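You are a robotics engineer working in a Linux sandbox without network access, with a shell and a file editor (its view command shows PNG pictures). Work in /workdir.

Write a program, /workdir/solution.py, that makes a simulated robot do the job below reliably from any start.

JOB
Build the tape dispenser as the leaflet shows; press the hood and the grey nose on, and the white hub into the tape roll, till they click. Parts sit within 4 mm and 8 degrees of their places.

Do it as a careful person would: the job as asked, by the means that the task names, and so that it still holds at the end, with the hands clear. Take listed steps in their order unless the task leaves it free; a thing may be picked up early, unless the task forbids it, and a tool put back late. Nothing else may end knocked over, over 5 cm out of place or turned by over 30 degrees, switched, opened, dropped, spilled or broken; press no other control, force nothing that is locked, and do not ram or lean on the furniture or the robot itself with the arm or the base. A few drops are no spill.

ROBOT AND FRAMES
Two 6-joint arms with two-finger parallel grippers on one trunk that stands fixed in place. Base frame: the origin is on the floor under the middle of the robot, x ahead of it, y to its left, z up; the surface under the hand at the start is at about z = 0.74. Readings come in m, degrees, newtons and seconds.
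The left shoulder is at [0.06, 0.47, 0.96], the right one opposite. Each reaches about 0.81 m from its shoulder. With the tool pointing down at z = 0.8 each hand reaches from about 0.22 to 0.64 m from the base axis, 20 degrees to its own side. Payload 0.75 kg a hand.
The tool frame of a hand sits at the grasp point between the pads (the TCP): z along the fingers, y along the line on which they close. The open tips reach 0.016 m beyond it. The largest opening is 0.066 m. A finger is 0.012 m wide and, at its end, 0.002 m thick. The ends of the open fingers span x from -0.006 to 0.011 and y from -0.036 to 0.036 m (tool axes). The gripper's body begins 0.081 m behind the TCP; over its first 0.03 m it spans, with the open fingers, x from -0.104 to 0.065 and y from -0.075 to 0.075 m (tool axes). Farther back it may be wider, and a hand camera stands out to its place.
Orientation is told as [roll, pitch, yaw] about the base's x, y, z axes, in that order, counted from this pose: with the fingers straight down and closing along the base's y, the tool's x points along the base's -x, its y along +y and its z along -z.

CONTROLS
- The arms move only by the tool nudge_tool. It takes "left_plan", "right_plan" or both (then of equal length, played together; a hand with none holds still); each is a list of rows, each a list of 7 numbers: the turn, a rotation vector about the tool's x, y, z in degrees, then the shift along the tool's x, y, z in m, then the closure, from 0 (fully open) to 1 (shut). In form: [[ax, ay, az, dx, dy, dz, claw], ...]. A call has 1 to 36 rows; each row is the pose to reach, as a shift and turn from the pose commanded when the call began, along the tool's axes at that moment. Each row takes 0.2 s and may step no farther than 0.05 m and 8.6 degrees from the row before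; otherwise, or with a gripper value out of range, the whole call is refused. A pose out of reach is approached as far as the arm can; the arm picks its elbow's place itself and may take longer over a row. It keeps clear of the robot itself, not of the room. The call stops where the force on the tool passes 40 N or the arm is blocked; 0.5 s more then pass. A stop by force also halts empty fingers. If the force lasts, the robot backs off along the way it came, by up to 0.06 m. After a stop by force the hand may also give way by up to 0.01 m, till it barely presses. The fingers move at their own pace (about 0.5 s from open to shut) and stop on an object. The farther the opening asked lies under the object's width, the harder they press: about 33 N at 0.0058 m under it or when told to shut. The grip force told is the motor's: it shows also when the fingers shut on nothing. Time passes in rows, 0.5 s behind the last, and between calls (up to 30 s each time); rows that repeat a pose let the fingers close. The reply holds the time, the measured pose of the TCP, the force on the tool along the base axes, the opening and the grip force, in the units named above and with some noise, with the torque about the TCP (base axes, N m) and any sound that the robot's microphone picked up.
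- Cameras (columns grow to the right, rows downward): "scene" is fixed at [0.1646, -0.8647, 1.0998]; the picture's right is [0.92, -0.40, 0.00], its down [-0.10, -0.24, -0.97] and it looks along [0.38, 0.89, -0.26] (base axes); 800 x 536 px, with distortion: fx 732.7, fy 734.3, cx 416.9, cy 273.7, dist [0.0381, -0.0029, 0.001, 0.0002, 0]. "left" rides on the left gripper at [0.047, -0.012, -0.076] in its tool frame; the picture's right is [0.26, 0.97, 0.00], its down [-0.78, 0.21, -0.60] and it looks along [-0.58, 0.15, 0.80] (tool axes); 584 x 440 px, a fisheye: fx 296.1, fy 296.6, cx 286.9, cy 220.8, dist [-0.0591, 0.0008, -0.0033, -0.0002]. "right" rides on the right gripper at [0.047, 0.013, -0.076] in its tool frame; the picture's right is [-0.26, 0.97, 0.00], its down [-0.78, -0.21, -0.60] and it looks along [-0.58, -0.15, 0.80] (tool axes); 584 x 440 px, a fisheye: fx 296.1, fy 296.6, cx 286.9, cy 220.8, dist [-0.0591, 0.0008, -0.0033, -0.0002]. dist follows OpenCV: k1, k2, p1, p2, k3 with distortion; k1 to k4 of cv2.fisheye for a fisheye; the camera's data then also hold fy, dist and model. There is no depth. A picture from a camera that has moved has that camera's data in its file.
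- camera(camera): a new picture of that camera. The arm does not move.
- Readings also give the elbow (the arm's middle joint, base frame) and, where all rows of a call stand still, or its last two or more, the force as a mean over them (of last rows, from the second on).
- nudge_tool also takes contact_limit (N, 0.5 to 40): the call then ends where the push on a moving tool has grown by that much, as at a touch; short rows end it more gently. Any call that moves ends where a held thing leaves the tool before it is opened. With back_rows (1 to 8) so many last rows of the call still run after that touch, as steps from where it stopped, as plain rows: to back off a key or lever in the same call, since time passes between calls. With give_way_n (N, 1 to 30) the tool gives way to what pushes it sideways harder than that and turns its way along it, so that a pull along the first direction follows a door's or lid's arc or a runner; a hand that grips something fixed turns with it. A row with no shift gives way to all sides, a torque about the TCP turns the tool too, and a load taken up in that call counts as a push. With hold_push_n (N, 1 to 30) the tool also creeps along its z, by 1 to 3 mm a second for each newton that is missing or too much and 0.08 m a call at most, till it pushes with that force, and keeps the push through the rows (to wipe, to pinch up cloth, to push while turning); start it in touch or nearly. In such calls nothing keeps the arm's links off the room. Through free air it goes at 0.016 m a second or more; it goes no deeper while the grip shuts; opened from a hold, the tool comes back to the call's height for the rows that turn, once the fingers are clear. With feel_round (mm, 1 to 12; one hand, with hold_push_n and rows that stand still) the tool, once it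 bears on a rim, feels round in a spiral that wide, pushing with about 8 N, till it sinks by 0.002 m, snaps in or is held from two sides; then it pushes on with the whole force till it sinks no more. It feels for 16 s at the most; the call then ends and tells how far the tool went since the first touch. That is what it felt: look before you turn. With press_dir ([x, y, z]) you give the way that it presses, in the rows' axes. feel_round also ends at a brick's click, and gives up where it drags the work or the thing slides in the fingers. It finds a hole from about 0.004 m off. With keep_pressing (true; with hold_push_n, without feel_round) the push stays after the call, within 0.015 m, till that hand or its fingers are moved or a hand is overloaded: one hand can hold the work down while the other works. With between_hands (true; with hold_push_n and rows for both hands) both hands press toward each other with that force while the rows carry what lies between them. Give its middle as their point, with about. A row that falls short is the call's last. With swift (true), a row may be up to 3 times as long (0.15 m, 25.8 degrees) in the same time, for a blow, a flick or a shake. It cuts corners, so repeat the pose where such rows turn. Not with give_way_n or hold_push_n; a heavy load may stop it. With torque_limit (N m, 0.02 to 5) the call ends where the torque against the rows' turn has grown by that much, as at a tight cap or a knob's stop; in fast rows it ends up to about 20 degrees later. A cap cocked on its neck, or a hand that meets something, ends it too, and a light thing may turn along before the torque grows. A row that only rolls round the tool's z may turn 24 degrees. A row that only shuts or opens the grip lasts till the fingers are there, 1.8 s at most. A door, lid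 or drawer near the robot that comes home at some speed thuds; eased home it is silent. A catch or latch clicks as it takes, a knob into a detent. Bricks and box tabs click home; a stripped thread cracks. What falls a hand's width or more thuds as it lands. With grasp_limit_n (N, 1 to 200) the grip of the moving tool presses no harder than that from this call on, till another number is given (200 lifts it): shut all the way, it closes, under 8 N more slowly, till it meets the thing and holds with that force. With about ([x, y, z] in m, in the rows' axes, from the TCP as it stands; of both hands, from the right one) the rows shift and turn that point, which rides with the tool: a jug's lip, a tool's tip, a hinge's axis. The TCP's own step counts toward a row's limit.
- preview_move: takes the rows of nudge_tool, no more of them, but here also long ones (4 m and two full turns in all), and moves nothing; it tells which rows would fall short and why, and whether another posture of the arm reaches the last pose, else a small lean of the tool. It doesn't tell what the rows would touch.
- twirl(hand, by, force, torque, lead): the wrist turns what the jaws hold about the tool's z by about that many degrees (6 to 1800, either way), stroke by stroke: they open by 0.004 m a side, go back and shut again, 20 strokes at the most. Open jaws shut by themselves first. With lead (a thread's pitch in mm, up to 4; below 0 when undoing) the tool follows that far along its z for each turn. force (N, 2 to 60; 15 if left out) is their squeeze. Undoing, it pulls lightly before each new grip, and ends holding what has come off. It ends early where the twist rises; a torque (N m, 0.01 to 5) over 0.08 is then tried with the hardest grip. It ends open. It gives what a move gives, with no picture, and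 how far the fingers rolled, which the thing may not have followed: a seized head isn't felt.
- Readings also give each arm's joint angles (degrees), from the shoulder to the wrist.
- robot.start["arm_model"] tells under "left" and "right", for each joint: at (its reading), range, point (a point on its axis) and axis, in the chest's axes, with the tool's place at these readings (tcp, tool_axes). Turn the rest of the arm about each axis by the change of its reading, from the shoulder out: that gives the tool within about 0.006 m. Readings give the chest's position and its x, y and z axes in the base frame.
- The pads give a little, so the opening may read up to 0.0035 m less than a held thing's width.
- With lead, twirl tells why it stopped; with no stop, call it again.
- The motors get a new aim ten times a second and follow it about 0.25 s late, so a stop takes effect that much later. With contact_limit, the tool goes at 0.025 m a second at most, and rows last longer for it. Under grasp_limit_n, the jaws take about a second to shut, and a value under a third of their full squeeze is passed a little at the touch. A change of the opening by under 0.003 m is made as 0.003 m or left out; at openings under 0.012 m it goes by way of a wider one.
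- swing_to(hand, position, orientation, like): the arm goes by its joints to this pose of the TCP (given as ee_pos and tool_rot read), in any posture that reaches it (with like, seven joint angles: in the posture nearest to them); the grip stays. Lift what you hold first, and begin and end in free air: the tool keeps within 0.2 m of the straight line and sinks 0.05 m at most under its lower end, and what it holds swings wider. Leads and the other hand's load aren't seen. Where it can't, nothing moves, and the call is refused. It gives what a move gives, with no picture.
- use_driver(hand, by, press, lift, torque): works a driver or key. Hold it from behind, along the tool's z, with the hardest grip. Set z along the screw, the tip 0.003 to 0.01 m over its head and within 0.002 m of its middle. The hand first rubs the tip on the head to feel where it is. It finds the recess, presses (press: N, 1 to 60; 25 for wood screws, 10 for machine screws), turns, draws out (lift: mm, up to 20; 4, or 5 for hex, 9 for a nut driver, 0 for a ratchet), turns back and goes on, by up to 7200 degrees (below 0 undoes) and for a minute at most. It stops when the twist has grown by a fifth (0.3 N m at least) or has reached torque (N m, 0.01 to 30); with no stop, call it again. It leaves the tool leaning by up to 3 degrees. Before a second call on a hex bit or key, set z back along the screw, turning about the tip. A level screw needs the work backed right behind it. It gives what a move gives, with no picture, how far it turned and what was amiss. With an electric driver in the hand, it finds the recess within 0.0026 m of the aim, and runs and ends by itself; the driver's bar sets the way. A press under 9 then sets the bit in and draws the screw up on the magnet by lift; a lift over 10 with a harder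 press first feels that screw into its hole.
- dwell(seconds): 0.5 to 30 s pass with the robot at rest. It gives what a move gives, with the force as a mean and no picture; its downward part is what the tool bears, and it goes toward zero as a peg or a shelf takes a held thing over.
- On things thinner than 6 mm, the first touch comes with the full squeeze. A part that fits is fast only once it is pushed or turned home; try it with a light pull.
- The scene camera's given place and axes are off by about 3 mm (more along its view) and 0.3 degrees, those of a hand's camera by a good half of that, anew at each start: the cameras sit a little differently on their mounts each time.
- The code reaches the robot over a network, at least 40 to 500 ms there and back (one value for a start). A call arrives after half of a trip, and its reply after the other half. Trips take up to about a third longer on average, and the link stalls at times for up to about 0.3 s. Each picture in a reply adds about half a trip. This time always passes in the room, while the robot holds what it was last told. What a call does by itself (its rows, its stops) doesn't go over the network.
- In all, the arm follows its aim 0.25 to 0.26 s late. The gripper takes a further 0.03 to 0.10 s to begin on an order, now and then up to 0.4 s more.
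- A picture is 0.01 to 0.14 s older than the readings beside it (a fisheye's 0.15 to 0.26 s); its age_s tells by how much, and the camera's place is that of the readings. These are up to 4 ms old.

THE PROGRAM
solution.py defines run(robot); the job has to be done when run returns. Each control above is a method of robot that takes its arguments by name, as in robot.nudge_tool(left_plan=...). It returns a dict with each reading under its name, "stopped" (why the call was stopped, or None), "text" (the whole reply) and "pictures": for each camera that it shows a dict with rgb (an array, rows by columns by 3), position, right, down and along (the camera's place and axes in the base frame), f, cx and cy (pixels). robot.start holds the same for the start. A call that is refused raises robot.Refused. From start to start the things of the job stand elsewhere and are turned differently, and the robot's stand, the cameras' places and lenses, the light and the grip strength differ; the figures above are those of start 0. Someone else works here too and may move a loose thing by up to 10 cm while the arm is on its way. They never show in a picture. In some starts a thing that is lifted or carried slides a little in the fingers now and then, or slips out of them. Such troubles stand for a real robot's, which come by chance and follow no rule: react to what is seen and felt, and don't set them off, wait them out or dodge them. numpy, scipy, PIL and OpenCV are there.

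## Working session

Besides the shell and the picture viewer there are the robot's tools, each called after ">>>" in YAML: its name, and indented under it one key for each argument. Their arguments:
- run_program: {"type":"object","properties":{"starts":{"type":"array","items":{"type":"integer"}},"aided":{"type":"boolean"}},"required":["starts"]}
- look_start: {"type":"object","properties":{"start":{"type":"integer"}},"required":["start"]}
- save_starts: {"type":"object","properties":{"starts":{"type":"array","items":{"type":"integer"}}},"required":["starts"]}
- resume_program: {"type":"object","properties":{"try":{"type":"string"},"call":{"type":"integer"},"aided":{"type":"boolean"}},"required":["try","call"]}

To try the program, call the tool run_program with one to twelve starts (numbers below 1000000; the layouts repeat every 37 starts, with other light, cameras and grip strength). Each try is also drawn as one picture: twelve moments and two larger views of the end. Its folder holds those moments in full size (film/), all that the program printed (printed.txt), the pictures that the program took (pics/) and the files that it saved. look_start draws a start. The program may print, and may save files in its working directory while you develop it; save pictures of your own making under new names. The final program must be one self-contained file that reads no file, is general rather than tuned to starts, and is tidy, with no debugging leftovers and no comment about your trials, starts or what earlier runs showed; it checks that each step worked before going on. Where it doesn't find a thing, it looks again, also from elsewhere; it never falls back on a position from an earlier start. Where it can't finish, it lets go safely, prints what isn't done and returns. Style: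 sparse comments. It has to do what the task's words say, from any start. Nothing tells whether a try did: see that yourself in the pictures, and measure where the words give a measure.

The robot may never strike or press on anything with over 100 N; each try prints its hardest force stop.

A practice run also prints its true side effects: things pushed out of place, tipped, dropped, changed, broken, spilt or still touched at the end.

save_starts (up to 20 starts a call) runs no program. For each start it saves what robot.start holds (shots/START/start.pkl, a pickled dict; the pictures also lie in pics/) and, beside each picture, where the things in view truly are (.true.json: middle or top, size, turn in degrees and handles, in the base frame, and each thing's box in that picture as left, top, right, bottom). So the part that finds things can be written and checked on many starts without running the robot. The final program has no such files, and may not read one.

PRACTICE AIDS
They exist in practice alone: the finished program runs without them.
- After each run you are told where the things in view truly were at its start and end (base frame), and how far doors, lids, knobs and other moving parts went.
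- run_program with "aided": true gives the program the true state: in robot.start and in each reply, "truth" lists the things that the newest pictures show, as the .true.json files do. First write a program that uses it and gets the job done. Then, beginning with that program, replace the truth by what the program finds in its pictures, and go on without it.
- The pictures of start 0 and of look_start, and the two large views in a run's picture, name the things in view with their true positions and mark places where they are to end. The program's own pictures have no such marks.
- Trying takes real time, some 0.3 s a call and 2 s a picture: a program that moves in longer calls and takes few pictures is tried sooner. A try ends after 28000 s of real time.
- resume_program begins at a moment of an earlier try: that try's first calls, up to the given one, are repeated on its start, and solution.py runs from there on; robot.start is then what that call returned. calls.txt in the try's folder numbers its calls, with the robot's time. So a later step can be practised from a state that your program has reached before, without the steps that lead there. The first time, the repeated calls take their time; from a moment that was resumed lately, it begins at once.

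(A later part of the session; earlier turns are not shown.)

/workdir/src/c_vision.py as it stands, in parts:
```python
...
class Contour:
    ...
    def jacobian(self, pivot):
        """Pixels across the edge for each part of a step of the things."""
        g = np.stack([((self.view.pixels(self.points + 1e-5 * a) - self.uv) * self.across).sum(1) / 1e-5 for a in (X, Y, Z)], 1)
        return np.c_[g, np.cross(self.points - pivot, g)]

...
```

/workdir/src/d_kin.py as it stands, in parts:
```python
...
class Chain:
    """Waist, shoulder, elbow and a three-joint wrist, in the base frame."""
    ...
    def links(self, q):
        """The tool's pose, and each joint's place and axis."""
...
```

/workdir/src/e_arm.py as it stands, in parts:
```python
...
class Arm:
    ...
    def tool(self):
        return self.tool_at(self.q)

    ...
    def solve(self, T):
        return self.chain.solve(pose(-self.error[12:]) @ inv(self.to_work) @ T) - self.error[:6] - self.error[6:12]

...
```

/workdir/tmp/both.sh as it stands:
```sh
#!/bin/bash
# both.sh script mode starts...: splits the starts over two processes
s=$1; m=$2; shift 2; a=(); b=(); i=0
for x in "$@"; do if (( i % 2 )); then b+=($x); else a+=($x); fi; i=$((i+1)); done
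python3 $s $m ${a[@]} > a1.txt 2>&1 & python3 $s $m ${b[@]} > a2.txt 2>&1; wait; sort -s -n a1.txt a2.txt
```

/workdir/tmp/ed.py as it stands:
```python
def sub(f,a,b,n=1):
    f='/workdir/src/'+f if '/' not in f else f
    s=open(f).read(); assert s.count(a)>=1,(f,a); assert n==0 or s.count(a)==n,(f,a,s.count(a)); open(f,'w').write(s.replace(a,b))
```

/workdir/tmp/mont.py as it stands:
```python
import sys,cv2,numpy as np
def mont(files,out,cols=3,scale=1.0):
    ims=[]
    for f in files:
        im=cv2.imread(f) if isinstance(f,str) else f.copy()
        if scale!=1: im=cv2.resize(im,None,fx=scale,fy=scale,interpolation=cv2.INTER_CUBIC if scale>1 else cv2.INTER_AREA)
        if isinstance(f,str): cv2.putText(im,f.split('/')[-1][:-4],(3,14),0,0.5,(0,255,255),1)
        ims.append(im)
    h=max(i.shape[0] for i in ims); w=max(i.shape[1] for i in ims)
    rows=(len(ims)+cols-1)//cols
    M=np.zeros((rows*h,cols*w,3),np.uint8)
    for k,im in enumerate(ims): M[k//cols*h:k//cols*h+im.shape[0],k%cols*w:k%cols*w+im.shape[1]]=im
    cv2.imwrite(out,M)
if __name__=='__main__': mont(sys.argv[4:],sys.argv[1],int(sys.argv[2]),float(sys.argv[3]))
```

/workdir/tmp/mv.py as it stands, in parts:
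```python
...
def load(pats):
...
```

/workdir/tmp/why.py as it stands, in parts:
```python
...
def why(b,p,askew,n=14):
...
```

```bash
cd /workdir
cut -c1-190 runs/014_start16/trace.txt | head -90
```

```text
#4/p1 survey left 0.256 0.624 1
#7/p2 survey left 0.133 0.423 1
#9/p3 survey left 0.107 0.331 1
#12/p4 survey left 0.072 0.236 1
#14/p5 survey left 0.07 0.193 1
#16/p6 survey left 0.047 0.135 1
#18/p7 survey left 0.035 0.114 1
#21/p8 survey left 0.033 0.102 1
#21/p8 hood candidates [(np.float64(0.96), 0.65, array([-152., -268.,   21.])), (np.float64(-0.06), 0.0, array([ 201., -243.,   15.])), (np.float64(0.29), 0.1, array([117., -66.,  25.]))]
#21/p8 weight candidates [(np.float64(1.42), 0.82, array([115., -65.,  14.])), (np.float64(1.44), 0.84, array([133.,  92.,   3.])), (np.float64(0.23), 0.26, array([-155.,  -28.,   20.]))]
#21/p8 weight candidates [(np.float64(1.42), 0.82, array([115., -65.,  14.])), (np.float64(0.23), 0.26, array([-155.,  -28.,   20.])), (np.float64(0.22), 0.21, array([-102.,  230.,   21.]))]
#21/p8 nose candidates [(np.float64(1.27), 0.56, array([-149.,  -28.,    9.])), (np.float64(0.56), 0.27, array([104., -42.,  21.])), (np.float64(0.58), 0.14, array([-99., 245.,  10.]))]
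#30/p10  inspect weight 2 (np.float64(1.42), 0.8, 349, array([-0.14,  0.06,  0.24, -0.9 , -1.16,  0.67]))
#30/p10 weight route 11.4 0 [('right', 24, False, 'board', 65), ('right', 24, False, 'seat', 40)]
#34/p11   confirm 0.92 102 [ 0.39  0.22 -0.2  -0.41 -0.18 -0.01] loc 0.76
#37/p12   at grasp [-0.57 -0.25 -0.07  0.15 -0.05  0.06]
#39/p13   grip 0.76 87  [-0.62 -0.18  0.33  0.3   0.45 -0.38] loc 0.8 gap 0.0235
Trying again, as the right arm was stopped on its way.
#40/p13 TROUBLE the right arm was stopped on its way
#42/p13 weight route 5.1 1 [('right', 24, False, 'seat', 66)]
Trying again, as the right arm was stopped on its way.
#44/p13 TROUBLE the right arm was stopped on its way
#46/p13 weight route 5.1 1 [('right', 24, False, 'seat', 66)]
Trying again, as the right arm was stopped on its way.
#48/p13 TROUBLE the right arm was stopped on its way
#50/p13 weight route 5.1 1 [('right', 24, False, 'seat', 66)]
Trying again, as the right arm was stopped on its way.
#52/p13 TROUBLE the right arm was stopped on its way
#54/p13 weight route 5.1 1 [('right', 24, False, 'seat', 66)]
Trying again, as the right arm was stopped on its way.
#56/p13 TROUBLE the right arm was stopped on its way
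#58/p13 weight route 5.1 1 [('right', 24, False, 'seat', 66)]
Trying again, as the right arm was stopped on its way.
#60/p13 TROUBLE the right arm was stopped on its way
#62/p13 weight route 5.1 1 [('right', 24, False, 'seat', 66)]
Trying again, as the right arm was stopped on its way.
#64/p13 TROUBLE the right arm was stopped on its way
#66/p13 weight route 5.1 1 [('right', 24, False, 'seat', 66)]
Trying again, as the right arm was stopped on its way.
#68/p13 TROUBLE the right arm was stopped on its way
#70/p13 weight route 5.1 1 [('right', 24, False, 'seat', 66)]
Trying again, as the right arm was stopped on its way.
#72/p13 TROUBLE the right arm was stopped on its way
#74/p13 weight route 5.1 1 [('right', 24, False, 'seat', 66)]
Trying again, as the right arm was stopped on its way.
#76/p13 TROUBLE the right arm was stopped on its way
#78/p13 weight route 5.1 1 [('right', 24, False, 'seat', 66)]
#83/p14   grip 0.79 47  [-0.29  0.24  0.    0.01  0.01  0.05] loc 0.67 gap 0.0235
#85/p15   grip 0.56 59  [-0.13  0.01 -0.02  0.02  0.01 -0.  ] loc 0.64 gap 0.0235
#85/p15   hover [ 0.33 -0.69 19.49 -0.12 -0.18 -0.17] foot [0.42 0.79] servo [ 0.12 -0.64  0.28]
#86/p15   sunk [ 0.45  0.35  9.96 -0.3  -0.12 -0.07] [ -9.2  -12.83   5.6 ] 
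#87/p15   sunk [-0.21  0.1   0.46 -0.2   0.07 -0.07] [-11.03 -15.71   5.7 ] 
#90/p16   confirm 0.75 72 [-0.26 -0.05 -0.26 -0.13 -0.2  -0.54] loc 0.71
#90/p16  seated [ 0.53 -0.19 -0.26 -0.13 -0.2  -0.3 ] False
#96/p18  inspect weight 2 (np.float64(1.43), 0.84, 366, array([   0.14,   -0.02,   -0.13,  -68.06, -166.62,    0.02]))
#96/p18 weight route 8.5 0 [('left', 40, False, 'seat', 45)]
#101/p19   confirm 0.93 148 [ 0.38 -0.07 -0.09  0.01  0.34  0.08] loc 0.86
#104/p20   at grasp [ 1.62 -1.56  0.41  0.19  0.34  0.03]
#108/p21   at grasp [0.79 0.2  0.62 0.27 0.07 0.07]
#110/p22   grip 0.77 114  [ 0.06  0.   -0.19 -0.71  0.28  0.32] loc 0.9 gap 0.0395
#112/p23   grip 0.84 113  [-0.14 -0.    0.02 -0.03 -0.01 -0.07] loc 0.85 gap 0.0395
#112/p23 weight route 2.4 1 [('left', 40, False, 'seat', 45)]
#116/p24   grip 0.52 179  [ 0.13 -0.05 -0.25  0.17 -0.3  -0.06] loc 0.58 gap 0.0395
#118/p25   grip 0.55 179 SLID [-0.13  0.5   1.16  1.11 -1.51  1.22] loc 0.55 gap 0.0395
#118/p25   hover [-0.64 -0.33 14.16  1.63 -1.05 -0.1 ] foot [0.33 0.22] servo [-0.84  0.12 -3.09]
#119/p25   sunk [ 0.25 -0.7   9.68 -0.08 -0.16 -0.29] [ 7.26 -4.36 -0.3 ] 
#120/p25   sunk [ 0.14 -0.02  0.2  -0.08 -0.16 -0.08] [-6.76  4.55  4.2 ] 
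#123/p26   confirm 0.4 116 [ 0.13 -0.28 -0.63  0.41 -0.3   0.33] loc 0.6
Trying again, as the weight is not where it was.
#123/p26 TROUBLE the weight is not where it was
#131/p28  inspect weight 2 (np.float64(0.84), 0.54, 226, array([ 0.54, -0.14,  0.21, -0.88, -0.15,  0.07]))
#135/p30 survey right 0.186 0.41 1
#135/p30 weight candidates [(np.float64(0.54), 0.14, array([-259., -144.,   11.])), (np.float64(0.3), 0.12, array([-278.,  210.,    9.])), (np.float64(0.29), 0.15, array([-276.,  151.,   11.
#137/p31 survey right 0.102 0.273 1
#137/p31 weight candidates [(np.float64(0.22), 0.09, array([-282.,  -12.,    9.])), (np.float64(0.54), 0.14, array([-259., -144.,   11.])), (np.float64(0.23), 0.2, array([-112.,   31.,   18.
#140/p32 survey right 0.067 0.208 1
#140/p32 weight candidates [(np.float64(0.22), 0.09, array([-282.,  -12.,    9.])), (np.float64(0.61), 0.24, array([-262., -263.,   11.])), (np.float64(0.22), 0.23, array([-101.,   49.,   12
#146/p34  inspect weight 2 (np.float64(0.43), 0.11, 351, array([ -5.77,  -0.42,  -7.48, -68.33,  70.4 ,  69.77]))
#148/p35 survey right 0.063 0.158 1
#148/p35 weight candidates [(np.float64(0.31), 0.17, array([-261., -270.,    9.])), (np.float64(0.25), 0.15, array([-275., -451.,   11.])), (np.float64(0.36), 0.13, array([-290.,  377.,    3
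#152/p36 survey right 0.043 0.123 1
#152/p36 weight candidates [(np.float64(0.31), 0.17, array([-261., -270.,    9.])), (np.float64(0.26), 0.06, array([-290.,   -9.,   11.])), (np.float64(0.25), 0.15, array([-275., -451.,   11
#154/p37 survey right 0.029 0.098 1
#154/p37 weight candidates [(np.float64(0.31), 0.17, array([-261., -270.,    9.])), (np.float64(0.2), 0.14, array([-135.,   54.,   12.])), (np.float64(0.29), 0.18, array([-109.,   41.,   13.
#157/p38 survey right 0.029 0.076 1
#157/p38 weight candidates [(np.float64(0.31), 0.17, array([-261., -270.,    9.])), (np.float64(0.26), 0.17, array([-135.,   54.,   12.])), (np.float64(0.29), 0.18, array([-109.,   41.,   13
#161/p39 survey right 0.02 0.063 1
#161/p39 weight candidates [(np.float64(0.31), 0.17, array([-261., -270.,    9.])), (np.float64(0.2), 0.27, array([-135.,   56.,   13.])), (np.float64(0.02), 0.08, array([-99., 218.,  18.]))
#165/p40 survey right 0.018 0.054 1
#165/p40 weight candidates [(np.float64(0.31), 0.17, array([-261., -270.,    9.])), (np.float64(0.18), 0.11, array([-137.,   51.,   13.])), (np.float64(0.06), 0.08, array([-99., 215.,  20.])
```

```bash
cd /workdir/tmp && cat > calls.py <<'EOF'
"""calls.py RUN a b | stops : summary of calls"""
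from dev import *
D=pickle.load(open(glob.glob(f'../runs/{sys.argv[1]}')[0]+'/log.pkl','rb')); L=D['log']
sel=[i for i,l in enumerate(L) if l[2].get('stopped')] if sys.argv[2]=='stops' else range(int(sys.argv[2])-1,int(sys.argv[3]))
for i in sel:
    n,k,r=L[i]
    if n=='camera': print(i+1,'camera',k['camera']); continue
    side='left' if 'left_plan' in k or k.get('hand')=='left' else 'right'; plan=k.get(side+'_plan')
    print(i+1,n[:5],side[0],plan and len(plan),plan and np.array(plan[-1])*[1,1,1,1e3,1e3,1e3,1],'q',np.array(r[side+'_joint angles'])[[0,1,3,4,5,6]].round(1),'F',r[side+'_contact_force'],'z %.4f'%r[side+'_ee_pos'][2],'gap',r[side+'_finger_gap'],r.get('heard',''),str(r['stopped'] or '')[:int(sys.argv[4]) if len(sys.argv)>4 else 60])
EOF
python3 calls.py 014_start16 35 48 300; python3 calls.py 014_start16 74 83 60; python3 -c "
import pickle
L=pickle.load(open('../runs/014_start16/log.pkl','rb'))['log']; print(L[39][2]['text'][:900])"
```

```text
35 nudge r 7 [-0.52 -0.33 -0.3   4.89  6.93 25.79  0.42] q [ 31.9  62.   53.1  41.2  17.3 -33.8] F [-20.4, -9.4, 7.8] z 0.8003 gap 0.0381  
36 nudge r 5 [-0.04 -0.01 -0.01  6.13 -0.59 14.01  0.42] q [ 32.1  65.5  48.5  38.6  18.  -31. ] F [-20.5, -11.1, 8.3] z 0.7875 gap 0.0381  
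37 camera right
38 nudge r 3 [0. 0. 0. 0. 0. 0. 1.] q [ 32.1  65.6  48.1  38.6  18.6 -31. ] F [-20.3, -10.1, 8.1] z 0.7872 gap 0.0235  
39 camera right
40 nudge r 5 [ -0.51  -2.99  -0.41 -63.79  16.31 -42.76   1.  ] q [ 32.1  65.   48.   35.   20.3 -27.2] F [3.6, 2.3, -0.4] z 0.7896 gap 0.0235  stopped in row 5 (right hand): the force on the tool passed its limit at 40 N (the readings are from after the stop); the commanded pose is now the measured one
41 nudge r 3 [0. 0. 0. 0. 0. 0. 1.] q [ 32.1  65.1  48.   35.1  20.3 -27.2] F [2.4, 0.7, -0.2] z 0.7894 gap 0.0235  
42 nudge r 5 [ -0.58  -4.31  -0.47 -68.98  17.23 -46.27   1.  ] q [ 32.1  65.   48.3  35.3  20.3 -26.7] F [1.4, 0.3, 0.0] z 0.7889 gap 0.0235  stopped in row 4 (right hand): the force on the tool passed its limit at 40 N (the readings are from after the stop); the commanded pose is now the measured one
43 swing r None None q [ 32.1  65.   48.3  35.3  20.2 -26.8] F [0.1, -0.7, 7.2] z 0.7888 gap 0.0235  
44 nudge r 9 [  -1.66  -13.71   -2.81 -148.08   38.21  -99.05    1.  ] q [ 32.   64.7  48.4  34.2  20.8 -25.4] F [-13.3, -6.6, 1.7] z 0.7891 gap 0.0235  stopped in row 4 (right hand): the force on the tool passed its limit at 40 N (the readings are from after the stop); the commanded pose is now the measured one
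45 nudge r 3 [0. 0. 0. 0. 0. 0. 1.] q [ 32.   64.8  48.4  34.4  20.7 -25.9] F [4.6, 2.7, 0.1] z 0.7891 gap 0.0235  
46 nudge r 5 [ -0.64  -4.3   -0.76 -68.29  18.47 -46.76   1.  ] q [ 32.   64.4  48.9  34.6  20.7 -26.1] F [-1.3, -0.8, 0.4] z 0.7894 gap 0.0235  stopped in row 4 (right hand): the force on the tool passed its limit at 40 N (the readings are from after the stop); the commanded pose is now the measured one
47 swing r None None q [ 32.   64.5  48.9  34.5  20.7 -25.7] F [-1.6, -1.0, 7.4] z 0.7893 gap 0.0235  
48 nudge r 9 [  -1.62  -13.75   -2.85 -146.95   38.26 -100.72    1.  ] q [ 32.   64.3  49.   34.4  20.9 -26.5] F [4.3, 2.2, -0.6] z 0.7904 gap 0.0235  stopped in row 5 (right hand): the force on the tool passed its limit at 40 N (the readings are from after the stop); the commanded pose is now the measured one
74 nudge r 5 [ -0.52  -4.17  -0.54 -62.15  17.19 -50.91   1.  ] q [ 31.6  59.9  52.9  28.6  25.3 -20.7] F [-1.9, -0.8, -1.5] z 0.8033 gap 0.0235  stopped in row 4 (right hand): the force on the tool passed 
75 swing r None None q [ 31.6  60.4  52.9  28.5  25.4 -20.6] F [1.5, 1.5, 3.3] z 0.7971 gap 0.0235  
76 nudge r 9 [  -1.3   -13.28   -2.78 -129.1    34.97 -106.7     1.  ] q [ 31.6  59.4  53.1  28.7  25.6 -21.4] F [11.2, 7.1, -1.7] z 0.8074 gap 0.0235  stopped in row 6 (right hand): the force on the tool passed 
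77 nudge r 3 [0. 0. 0. 0. 0. 0. 1.] q [ 31.6  59.4  53.2  28.8  25.6 -21.5] F [5.8, 3.0, -1.2] z 0.8066 gap 0.0235  
78 nudge r 5 [ -0.64  -5.12  -0.81 -69.5   18.19 -54.23   1.  ] q [ 31.6  59.   52.8  26.8  27.4 -19.1] F [2.9, 1.9, 0.8] z 0.8104 gap 0.0235  stopped in row 5 (right hand): the force on the tool passed 
79 swing r None None q [ 31.6  59.7  52.9  26.7  27.5 -19. ] F [4.0, 2.4, 1.2] z 0.8009 gap 0.0235  
80 nudge r 9 [  -1.16  -12.97   -2.75 -122.58   33.59 -106.96    1.  ] q [ 31.6  49.6  53.1  26.5  27.9 -19.1] F [21.1, 11.8, -7.3] z 0.9230 gap 0.0235  
81 nudge r 30 [ 33.98 -24.03  17.27  48.2   94.88 -51.87   1.  ] q [ 56.4  43.1  73.5 -87.5  49.5 119.9] F [15.2, 20.6, -8.5] z 0.9400 gap 0.0235  
82 nudge r 7 [  4.16   7.57 -10.17 137.21 -39.29  32.49   1.  ] q [ 56.7  53.5  73.7 -87.8  49.5 119.9] F [-1.3, -0.3, 1.3] z 0.8265 gap 0.0235  
83 camera right
time: 121.3
left_ee_pos: [0.2626, 0.4735, 1.0165]
left_tool_rot: [0.4, -0.1, -2.7]
left_contact_force: [-0.1, -0.2, -1.2]
left_ft_torque: [-0.11, -0.31, -0.04]
left_finger_gap: 0.0661
left_finger_force: 0.0
left_joint angles: [-0.6, -29.5, 0.0, 126.0, -0.4, 83.4, -3.3]
left_elbow: [-0.036, 0.4691, 1.25]
right_ee_pos: [0.6516, -0.0517, 0.7896]
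right_tool_rot: [18.4, -48.5, 23.0]
right_contact_force: [3.6, 2.3, -0.4]
right_ft_torque: [-0.24, 0.28, 0.24]
right_finger_gap: 0.0235
right_finger_force: 29.7
right_joint angles: [32.1, 65.0, 0.0, 48.0, 35.0, 20.3, -27.2]
right_elbow: [0.312, -0.312, 1.0331]
right joints allow a turn about the tool's z of: [200.0, -150.0]
chest position: [0.0, 0.0, 0.96]
chest axes: [[1.0, 0.0, -0.0001], [0.0, 1.0, 0.0], [0.0001, 0.0, 1.0]]
stops so far: 1, the hardest at 40 N
stopped in row 5 (right hand): the force on the tool passed its limit at 40 N (the readi
```

```bash
cd /workdir/tmp && python3 calls.py 014_start0 stops 0 30 | cut -c1-200; echo;  python3 calls.py 014_start23 stops 0 30 | cut -c1-200
```

```text
37 nudge r 5 [ -0.43  -2.63   0.86 -65.31  -2.15 -39.96   1.  ] q [ 44.2  67.4  44.6 -52.7  29.4  62.5] F [-5.9, -7.7, 1.7] z 0.7882 gap 0.0236  stopped in row 5 (right hand):
39 nudge r 5 [ -0.66  -3.73   1.12 -70.94  -2.51 -43.24   1.  ] q [ 44.2  67.2  44.7 -52.4  29.7  61.5] F [5.1, 4.8, -0.6] z 0.7892 gap 0.0236  stopped in row 4 (right hand):
41 nudge r 6 [  -1.9    -8.11    3.58 -101.53   -1.37  -56.97    1.  ] q [ 44.2  67.1  44.8 -52.5  29.8  62. ] F [5.3, 3.0, -1.6] z 0.7900 gap 0.0236  stopped in row 4 (right hand):
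43 nudge r 5 [ -0.6   -3.64   1.01 -70.06  -3.07 -43.11   1.  ] q [ 44.2  66.8  44.9 -50.6  30.7  59.3] F [-5.4, -6.3, 2.4] z 0.7891 gap 0.0236  stopped in row 5 (right hand):
45 nudge r 6 [ -1.86  -8.06   3.57 -99.45  -2.79 -58.19   1.  ] q [ 44.2  66.6  45.1 -50.7  31.   59.6] F [-9.3, -10.5, 1.8] z 0.7903 gap 0.0236  stopped in row 4 (right hand):
47 nudge r 5 [ -0.63  -3.7    1.15 -69.33  -4.45 -44.77   1.  ] q [ 44.2  66.4  45.1 -49.6  31.6  58.2] F [6.4, 5.5, -1.8] z 0.7907 gap 0.0236  stopped in row 4 (right hand):
49 nudge r 6 [ -1.87  -7.98   3.56 -97.61  -3.3  -58.8    1.  ] q [ 44.2  65.9  45.6 -49.5  31.4  58.4] F [1.0, -1.1, -0.1] z 0.7939 gap 0.0236  stopped in row 5 (right hand):
51 nudge r 5 [ -0.66  -3.6    1.12 -68.43  -4.35 -45.38   1.  ] q [ 44.2  65.7  45.4 -47.   33.1  55.1] F [-0.8, -2.1, 0.6] z 0.7921 gap 0.0236  stopped in row 5 (right hand):
53 nudge r 6 [ -1.81  -7.8    3.49 -93.22  -4.97 -59.58   1.  ] q [ 44.2  63.8  46.2 -47.3  33.   55.9] F [-2.0, -3.9, 1.7] z 0.8099 gap 0.0236  stopped in row 5 (right hand):
56 nudge r 6 [ -1.76  -7.21   3.25 -86.45  -3.67 -54.88   1.  ] q [ 44.2  64.5  46.4 -47.3  33.2  56.2] F [1.5, 1.2, -0.6] z 0.7997 gap 0.0236  stopped in row 5 (right hand):
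58 nudge r 5 [ -0.58  -3.56   1.15 -66.39  -5.62 -46.78   1.  ] q [ 44.2  64.2  46.4 -45.9  34.7  54.2] F [2.8, 1.6, -0.9] z 0.7994 gap 0.0236  stopped in row 5 (right hand):
60 nudge r 6 [ -1.82  -7.39   3.4  -86.89  -5.44 -58.28   1.  ] q [ 44.3  63.2  46.7 -45.2  34.9  54.1] F [-12.0, -11.7, 2.4] z 0.8083 gap 0.0236  stopped in row 5 (right hand):
63 nudge r 6 [ -1.87  -7.25   3.32 -84.87  -4.54 -57.73   1.  ] q [ 44.3  62.3  47.2 -44.9  34.9  53.9] F [-5.1, -6.3, 0.3] z 0.8156 gap 0.0236  stopped in row 6 (right hand):
66 nudge r 6 [ -1.87  -7.19   3.28 -83.72  -4.43 -57.61   1.  ] q [ 44.3  60.7  48.  -44.6  34.9  54.3] F [-8.4, -10.0, 1.0] z 0.8294 gap 0.0236  stopped in row 5 (right hand):
78 nudge r 3 [0. 0. 0. 0. 0. 0. 1.] q [ 49.8  46.4  83.9 -77.1  41.3 109.5] F [-3.9, -1.7, 3.8] z 0.8100 gap 0.0236  stopped in row 3 (right hand):

37 nudge r 5 [  1.48  -3.    -1.17 -67.28  -6.04 -41.54   1.  ] q [ 27.2  67.3  45.3  58.4  36.7 -79. ] F [-7.4, -2.9, 1.5] z 0.7864 gap 0.0237  stopped in row 5 (right hand):
39 nudge r 5 [  1.82  -3.69  -1.54 -71.23  -6.45 -43.79   1.  ] q [ 27.2  67.1  45.6  58.3  36.6 -78.1] F [-12.8, -6.3, 2.0] z 0.7864 gap 0.0237  stopped in row 4 (right hand):
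41 nudge r 9 [   5.28  -11.     -7.2  -151.31  -12.07  -92.63    1.  ] q [ 27.2  66.8  45.9  57.7  36.7 -78.2] F [-11.2, -5.7, 2.2] z 0.7872 gap 0.0237  stopped in row 5 (right hand):
43 nudge r 5 [  1.69  -3.7   -1.55 -70.6   -5.79 -44.19   1.  ] q [ 27.2  66.6  46.3  58.   36.7 -77.8] F [-9.4, -4.6, 1.3] z 0.7866 gap 0.0237  stopped in row 4 (right hand):
45 nudge r 9 [   5.24  -10.94   -7.12 -149.38  -11.3   -92.66    1.  ] q [ 27.2  66.1  46.6  56.8  36.8 -77.2] F [-9.1, -5.7, 1.5] z 0.7886 gap 0.0237  stopped in row 6 (right hand):
47 nudge r 5 [  1.69  -3.7   -1.53 -70.1   -5.37 -44.84   1.  ] q [ 27.2  65.9  47.2  56.8  36.9 -76.7] F [-5.4, -3.1, 2.5] z 0.7872 gap 0.0237  stopped in row 4 (right hand):
49 nudge r 9 [   5.39  -11.03   -7.18 -149.    -10.7   -95.56    1.  ] q [ 27.2  65.6  47.6  56.4  36.9 -77.1] F [-12.0, -6.0, 3.0] z 0.7879 gap 0.0237  stopped in row 4 (right hand):
51 nudge r 5 [  1.73  -3.69  -1.58 -69.29  -5.3  -45.3    1.  ] q [ 27.2  65.4  47.8  55.8  37.2 -76. ] F [-8.8, -4.7, 1.0] z 0.7875 gap 0.0237  stopped in row 4 (right hand):
53 nudge r 9 [   5.45  -11.     -7.11 -147.06  -10.29  -96.76    1.  ] q [ 27.2  64.9  48.2  55.1  37.2 -75.8] F [1.9, 0.7, -0.8] z 0.7893 gap 0.0237  stopped in row 5 (right hand):
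55 nudge r 5 [  1.59  -3.69  -1.52 -68.44  -4.5  -45.99   1.  ] q [ 27.2  64.8  48.2  54.1  37.5 -74.3] F [1.3, -0.3, -0.8] z 0.7893 gap 0.0237  stopped in row 4 (right hand):
57 nudge r 9 [   5.4   -10.84   -6.87 -142.44   -9.6   -96.79    1.  ] q [ 27.2  64.   49.2  54.2  37.4 -75.2] F [-5.6, -2.7, -0.8] z 0.7917 gap 0.0237  stopped in row 5 (right hand):
59 nudge r 5 [  1.74  -3.67  -1.49 -67.35  -4.7  -46.8    1.  ] q [ 27.2  63.8  49.3  53.8  37.7 -74.1] F [-2.6, -1.3, -1.1] z 0.7931 gap 0.0237  stopped in row 4 (right hand):
61 nudge r 9 [   5.42  -10.74   -6.84 -140.21   -8.95  -97.01    1.  ] q [ 27.2  63.9  49.5  53.   37.8 -73.9] F [-11.4, -5.6, 1.4] z 0.7891 gap 0.0237  stopped in row 4 (right hand):
63 nudge r 5 [  1.74  -3.68  -1.48 -66.82  -4.03 -47.65   1.  ] q [ 27.2  63.6  49.5  52.6  38.1 -73.1] F [0.9, -0.2, 0.2] z 0.7912 gap 0.0237  stopped in row 4 (right hand):
65 nudge r 9 [   5.47  -10.67   -6.73 -137.74   -8.87  -97.84    1.  ] q [ 27.2  63.   50.   52.1  38.  -73.4] F [-5.1, -1.9, 0.2] z 0.7942 gap 0.0237  stopped in row 5 (right hand):
67 nudge r 5 [  1.8   -3.57  -1.46 -66.04  -4.51 -48.14   1.  ] q [ 27.2  62.7  50.1  50.9  38.8 -71.2] F [-2.0, -1.3, 0.6] z 0.7955 gap 0.0237  stopped in row 5 (right hand):
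69 nudge r 9 [   5.48  -10.57   -6.63 -133.86   -7.11  -99.24    1.  ] q [ 27.2  62.   50.3  50.4  38.9 -71.4] F [7.2, 4.0, -1.9] z 0.8017 gap 0.0237  stopped in row 5 (right hand):
71 nudge r 5 [  1.73  -3.57  -1.61 -64.81  -3.41 -48.85   1.  ] q [ 27.2  61.5  50.5  49.9  39.2 -71. ] F [9.4, 4.0, -1.3] z 0.8050 gap 0.0237  stopped in row 4 (right hand):
73 nudge r 9 [   5.64  -10.48   -6.56 -131.75   -8.12 -100.25    1.  ] q [ 27.2  61.8  51.2  49.3  39.3 -71. ] F [-6.2, -2.5, 1.4] z 0.7959 gap 0.0237  stopped in row 4 (right hand):
75 nudge r 5 [  1.83  -3.64  -1.44 -63.95  -3.63 -49.92   1.  ] q [ 27.2  61.3  51.6  49.4  39.3 -70.7] F [-3.8, -2.6, 0.1] z 0.7996 gap 0.0237  stopped in row 4 (right hand):
86 nudge r 3 [0. 0. 0. 0. 0. 0. 1.] q [ 57.3  63.9  50.3 -61.8  48.7  90.7] F [-2.7, -4.3, 0.8] z 0.7962 gap 0.0237  stopped in row 3 (right hand):
147 nudge l 4 [ 0.71  0.51  0.54 -0.39 -3.92  4.48  1.  ] q [31.9 59.5 51.  39.7 52.8 98.9] F [0.0, 0.3, 2.7] z 0.7989 gap 0.0397  stopped in row 4 (left hand): 
```

```bash
cd /workdir/tmp && cat > fr.py <<'EOF'
from dev import *
rows=[]
for d in sorted(glob.glob('../runs/'+sys.argv[1])):
    D=pickle.load(open(d+'/log.pkl','rb')); st=D['start']; ch={s:Chain(st['arm_model'][s],st['chest position']) for s in('left','right')}
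    R=[]
    for m in D['moves']:
        if not m['free'] or m['adrift']: continue
        s=m['side']; c=ch[s]
        for n,k,r in D['log']:
            if n=='nudge_tool' and s+'_plan' in k and np.abs(c.tool(m['q'])[:3,3]-r[s+'_ee_pos']).max()<1e-5:
                w=np.r_[r[s+'_contact_force'],r[s+'_ft_torque']]; tau=c.jacobian(m['q']).T@w; T,pl,ax=c.links(m['q'])
                R.append(np.r_[tau,m['way'],np.degrees(m['run']),np.hypot(*(pl[3]-pl[0])[:2]),np.degrees(m['q'][2]-c.crook),m['held']=='weight',np.linalg.norm(w[:3]),np.degrees(m['aim']-m['q']),s=='left']); break
    R=np.array(R); print(d,len(R))
    for side in(0,1):
      for j in(1,2,4):
        for way in(0,1):
            k=(R[:,6+j]==way)&(R[:,12+j]>0.5)&(R[:,20]==0)&(R[:,-1]==side)
            if k.sum()>3: A=np.c_[np.ones(k.sum()),R[k,18]-0.55]; co=np.linalg.lstsq(A,R[k,j],rcond=None)[0]; print('  ','RL'[side],'joint',j,'way',way,k.sum(),'tau@.55 %.2f slope %.1f sd %.2f'%(*co,np.std(R[k,j]-A@co)),'lag %.2f'%R[k,22+j].mean())
    k=np.argsort(-R[:,21])[:5]
    for r in R[k]: print('   F %.0f bend %.0f held %d'%(r[21],r[19],r[20]),'tau',r[:6],'way',r[6:12])
EOF
python3 fr.py '014_start[02]*'
```

```text
../runs/014_start0 116
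   R joint 1 way 0 28 tau@.55 2.79 slope 10.2 sd 1.62 lag -2.52
   R joint 1 way 1 45 tau@.55 -0.81 slope -9.5 sd 1.85 lag -0.32
   R joint 2 way 0 21 tau@.55 4.16 slope -6.0 sd 1.34 lag -0.81
   R joint 2 way 1 26 tau@.55 -1.93 slope 11.3 sd 2.47 lag 0.06
   R joint 4 way 0 32 tau@.55 0.60 slope -0.7 sd 2.73 lag -0.28
   R joint 4 way 1 21 tau@.55 1.95 slope 16.9 sd 2.58 lag 0.25
   L joint 1 way 0 14 tau@.55 1.70 slope 7.1 sd 1.27 lag -2.48
   L joint 1 way 1 16 tau@.55 -0.33 slope -58.0 sd 1.39 lag -0.28
   L joint 2 way 0 13 tau@.55 3.84 slope -26.9 sd 1.26 lag -1.00
   L joint 2 way 1 16 tau@.55 -3.58 slope 2.0 sd 1.37 lag -0.15
   L joint 4 way 0 17 tau@.55 2.25 slope 37.0 sd 2.53 lag -0.08
   L joint 4 way 1 12 tau@.55 -3.02 slope -0.7 sd 1.46 lag 0.14
   F 35 bend 32 held 0 tau [-4.3   2.3  -3.03 -0.24 -3.89 -0.08] way [1. 0. 0. 1. 0. 1.]
   F 30 bend 40 held 0 tau [ 1.33  4.05  7.75 -0.69  5.5  -0.06] way [1. 1. 0. 1. 1. 1.]
   F 29 bend 42 held 0 tau [ 2.02  3.52 -2.05  0.03 -2.55  0.12] way [1. 0. 1. 0. 0. 1.]
   F 28 bend 33 held 0 tau [ 2.5   0.19  4.03 -0.4   3.78 -0.13] way [1. 1. 0. 1. 0. 1.]
   F 28 bend 34 held 0 tau [-2.57 -2.05  2.26  0.04  2.62 -0.04] way [0. 1. 0. 1. 1. 0.]
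../runs/014_start23 88
   R joint 1 way 0 7 tau@.55 3.43 slope 11.1 sd 1.26 lag -2.64
   R joint 1 way 1 6 tau@.55 -1.41 slope -38.3 sd 1.06 lag -0.37
   R joint 2 way 0 5 tau@.55 2.36 slope -43.0 sd 1.36 lag -0.61
   R joint 2 way 1 5 tau@.55 -1.63 slope 6.0 sd 0.95 lag -0.01
   R joint 4 way 1 4 tau@.55 0.39 slope 8.6 sd 1.54 lag 0.12
   L joint 1 way 0 24 tau@.55 3.29 slope 12.3 sd 1.01 lag -2.54
   L joint 1 way 1 31 tau@.55 0.24 slope 5.4 sd 1.93 lag -0.49
   L joint 2 way 0 24 tau@.55 5.62 slope 15.9 sd 1.25 lag -0.69
   L joint 2 way 1 16 tau@.55 -3.30 slope 3.5 sd 0.55 lag 0.21
   L joint 4 way 0 23 tau@.55 3.68 slope 26.2 sd 2.18 lag -0.31
   L joint 4 way 1 18 tau@.55 2.31 slope 20.7 sd 2.33 lag 0.20
   F 32 bend 35 held 0 tau [ 0.12  3.65  7.64  0.28  5.71 -0.1 ] way [0. 1. 0. 1. 1. 1.]
   F 28 bend 33 held 0 tau [-0.26  2.47  6.27  0.12  5.35 -0.03] way [0. 1. 0. 1. 0. 0.]
   F 27 bend 35 held 0 tau [-0.62  2.45  6.32  0.1   5.33 -0.04] way [1. 1. 0. 1. 0. 1.]
   F 26 bend 37 held 1 tau [-3.19  1.11  4.56  0.85  4.52  0.07] way [1. 1. 0. 0. 0. 1.]
   F 26 bend 37 held 1 tau [-4.09  1.71  4.91  0.7   4.74 -0.04] way [1. 1. 0. 0. 0. 1.]
```

```bash
cd /workdir/tmp && cat > fr.py <<'EOF'
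from dev import *
def load(d):
    D=pickle.load(open(d+'/log.pkl','rb')); st=D['start']; ch={s:Chain(st['arm_model'][s],st['chest position']) for s in('left','right')}; R=[]
    for m in D['moves']:
        if not m['free'] or m['adrift']: continue
        s=m['side']; c=ch[s]
        for n,k,r in D['log']:
            if n=='nudge_tool' and s+'_plan' in k and np.abs(c.tool(m['q'])[:3,3]-r[s+'_ee_pos']).max()<1e-5:
                R.append(dict(m,c=c,F=np.array(r[s+'_contact_force']),M=np.array(r[s+'_ft_torque']))); break
    return R
if __name__=='__main__':
  for d in sorted(glob.glob('../runs/'+sys.argv[1])):
    R=load(d)
    for side in('left','right'):
      S=[m for m in R if m['side']==side and m['held']!='weight']
      if len(S)<25: continue
      for lam in(1e-4,0.02,0.04,0.06):
        A=[];B=[]
        for m in S:
            J=m['c'].jacobian(m['q'])[:3]; K=np.linalg.solve(J@J.T+lam**2*np.eye(3),J); sg=1-2*m['way']; T,pl,ax=m['c'].links(m['q']); r=np.hypot(*(pl[3]-pl[0])[:2])
            A.append(np.c_[(K*sg)[:,:5],K[:,1]*sg[1]*(r-0.55),K[:,1:3],K[:,1]*(r-0.55)]); B.append(m['F'])
        A=np.vstack(A);B=np.concatenate(B); co=np.linalg.lstsq(A,B,rcond=None)[0]
        print(d[-12:],side,len(S),lam,co,'rms %.2f of %.2f'%(np.std(B-A@co),B.std()))
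EOF
python3 fr.py '014_start[01]*'
```

```text
s/014_start0 left 31 0.0001 [-0.44  2.14  4.37  0.32  2.11 13.39  0.75 -0.36 -5.1 ] rms 3.46 of 10.53
s/014_start0 left 31 0.02 [-0.44  2.16  4.41  0.32  2.13 13.59  0.75 -0.36 -5.26] rms 3.46 of 10.53
s/014_start0 left 31 0.04 [-0.44  2.2   4.52  0.31  2.18 14.16  0.76 -0.35 -5.7 ] rms 3.45 of 10.53
s/014_start0 left 31 0.06 [-0.43  2.27  4.7   0.31  2.26 15.06  0.77 -0.33 -6.39] rms 3.45 of 10.53
s/014_start0 right 74 0.0001 [-0.09  4.25  3.25  0.12 -0.09 12.77  1.63  0.96  2.97] rms 5.14 of 9.96
s/014_start0 right 74 0.02 [-0.09  4.29  3.29  0.11 -0.1  12.99  1.63  0.97  2.85] rms 5.14 of 9.96
s/014_start0 right 74 0.04 [-0.07  4.4   3.41  0.09 -0.12 13.62  1.62  1.    2.49] rms 5.14 of 9.96
s/014_start0 right 74 0.06 [-0.06  4.57  3.6   0.06 -0.15 14.59  1.61  1.04  1.94] rms 5.15 of 9.96
/014_start10 left 58 0.0001 [ 0.14  3.57  3.77  0.52  0.69  7.55  0.83 -0.12  2.21] rms 3.26 of 7.15
/014_start10 left 58 0.02 [ 0.14  3.58  3.79  0.53  0.7   7.59  0.84 -0.12  2.2 ] rms 3.26 of 7.15
/014_start10 left 58 0.04 [ 0.14  3.62  3.87  0.54  0.73  7.68  0.85 -0.11  2.17] rms 3.27 of 7.15
/014_start10 left 58 0.06 [ 0.15  3.69  3.99  0.55  0.78  7.82  0.86 -0.09  2.1 ] rms 3.27 of 7.15
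/014_start10 right 83 0.0001 [0.08 3.87 3.85 0.11 0.65 8.48 1.33 0.69 2.41] rms 3.67 of 7.97
/014_start10 right 83 0.02 [0.09 3.89 3.88 0.11 0.66 8.51 1.33 0.69 2.42] rms 3.67 of 7.97
/014_start10 right 83 0.04 [0.09 3.94 3.95 0.12 0.68 8.59 1.35 0.69 2.44] rms 3.67 of 7.97
/014_start10 right 83 0.06 [0.1  4.02 4.08 0.13 0.71 8.7  1.36 0.69 2.47] rms 3.68 of 7.97
/014_start16 left 25 0.0001 [-0.35  4.2   3.59  0.08  1.39 14.97  1.4   0.04  1.02] rms 3.91 of 11.81
/014_start16 left 25 0.02 [-0.35  4.24  3.63  0.08  1.39 15.26  1.41  0.04  0.85] rms 3.92 of 11.81
/014_start16 left 25 0.04 [-0.35  4.36  3.74  0.09  1.39 16.1   1.42  0.05  0.34] rms 3.96 of 11.81
/014_start16 left 25 0.06 [-0.35  4.56  3.94  0.09  1.4  17.45  1.44  0.05 -0.49] rms 4.02 of 11.81
/014_start16 right 29 0.0001 [ 0.04  3.33  3.67  0.48  1.16  5.3   0.27 -0.45  1.93] rms 3.45 of 10.59
/014_start16 right 29 0.02 [ 0.04  3.37  3.72  0.49  1.16  5.54  0.28 -0.44  1.83] rms 3.43 of 10.59
/014_start16 right 29 0.04 [ 0.06  3.49  3.87  0.5   1.18  6.23  0.3  -0.42  1.53] rms 3.40 of 10.59
/014_start16 right 29 0.06 [ 0.09  3.68  4.11  0.52  1.2   7.32  0.33 -0.37  1.07] rms 3.36 of 10.59
```

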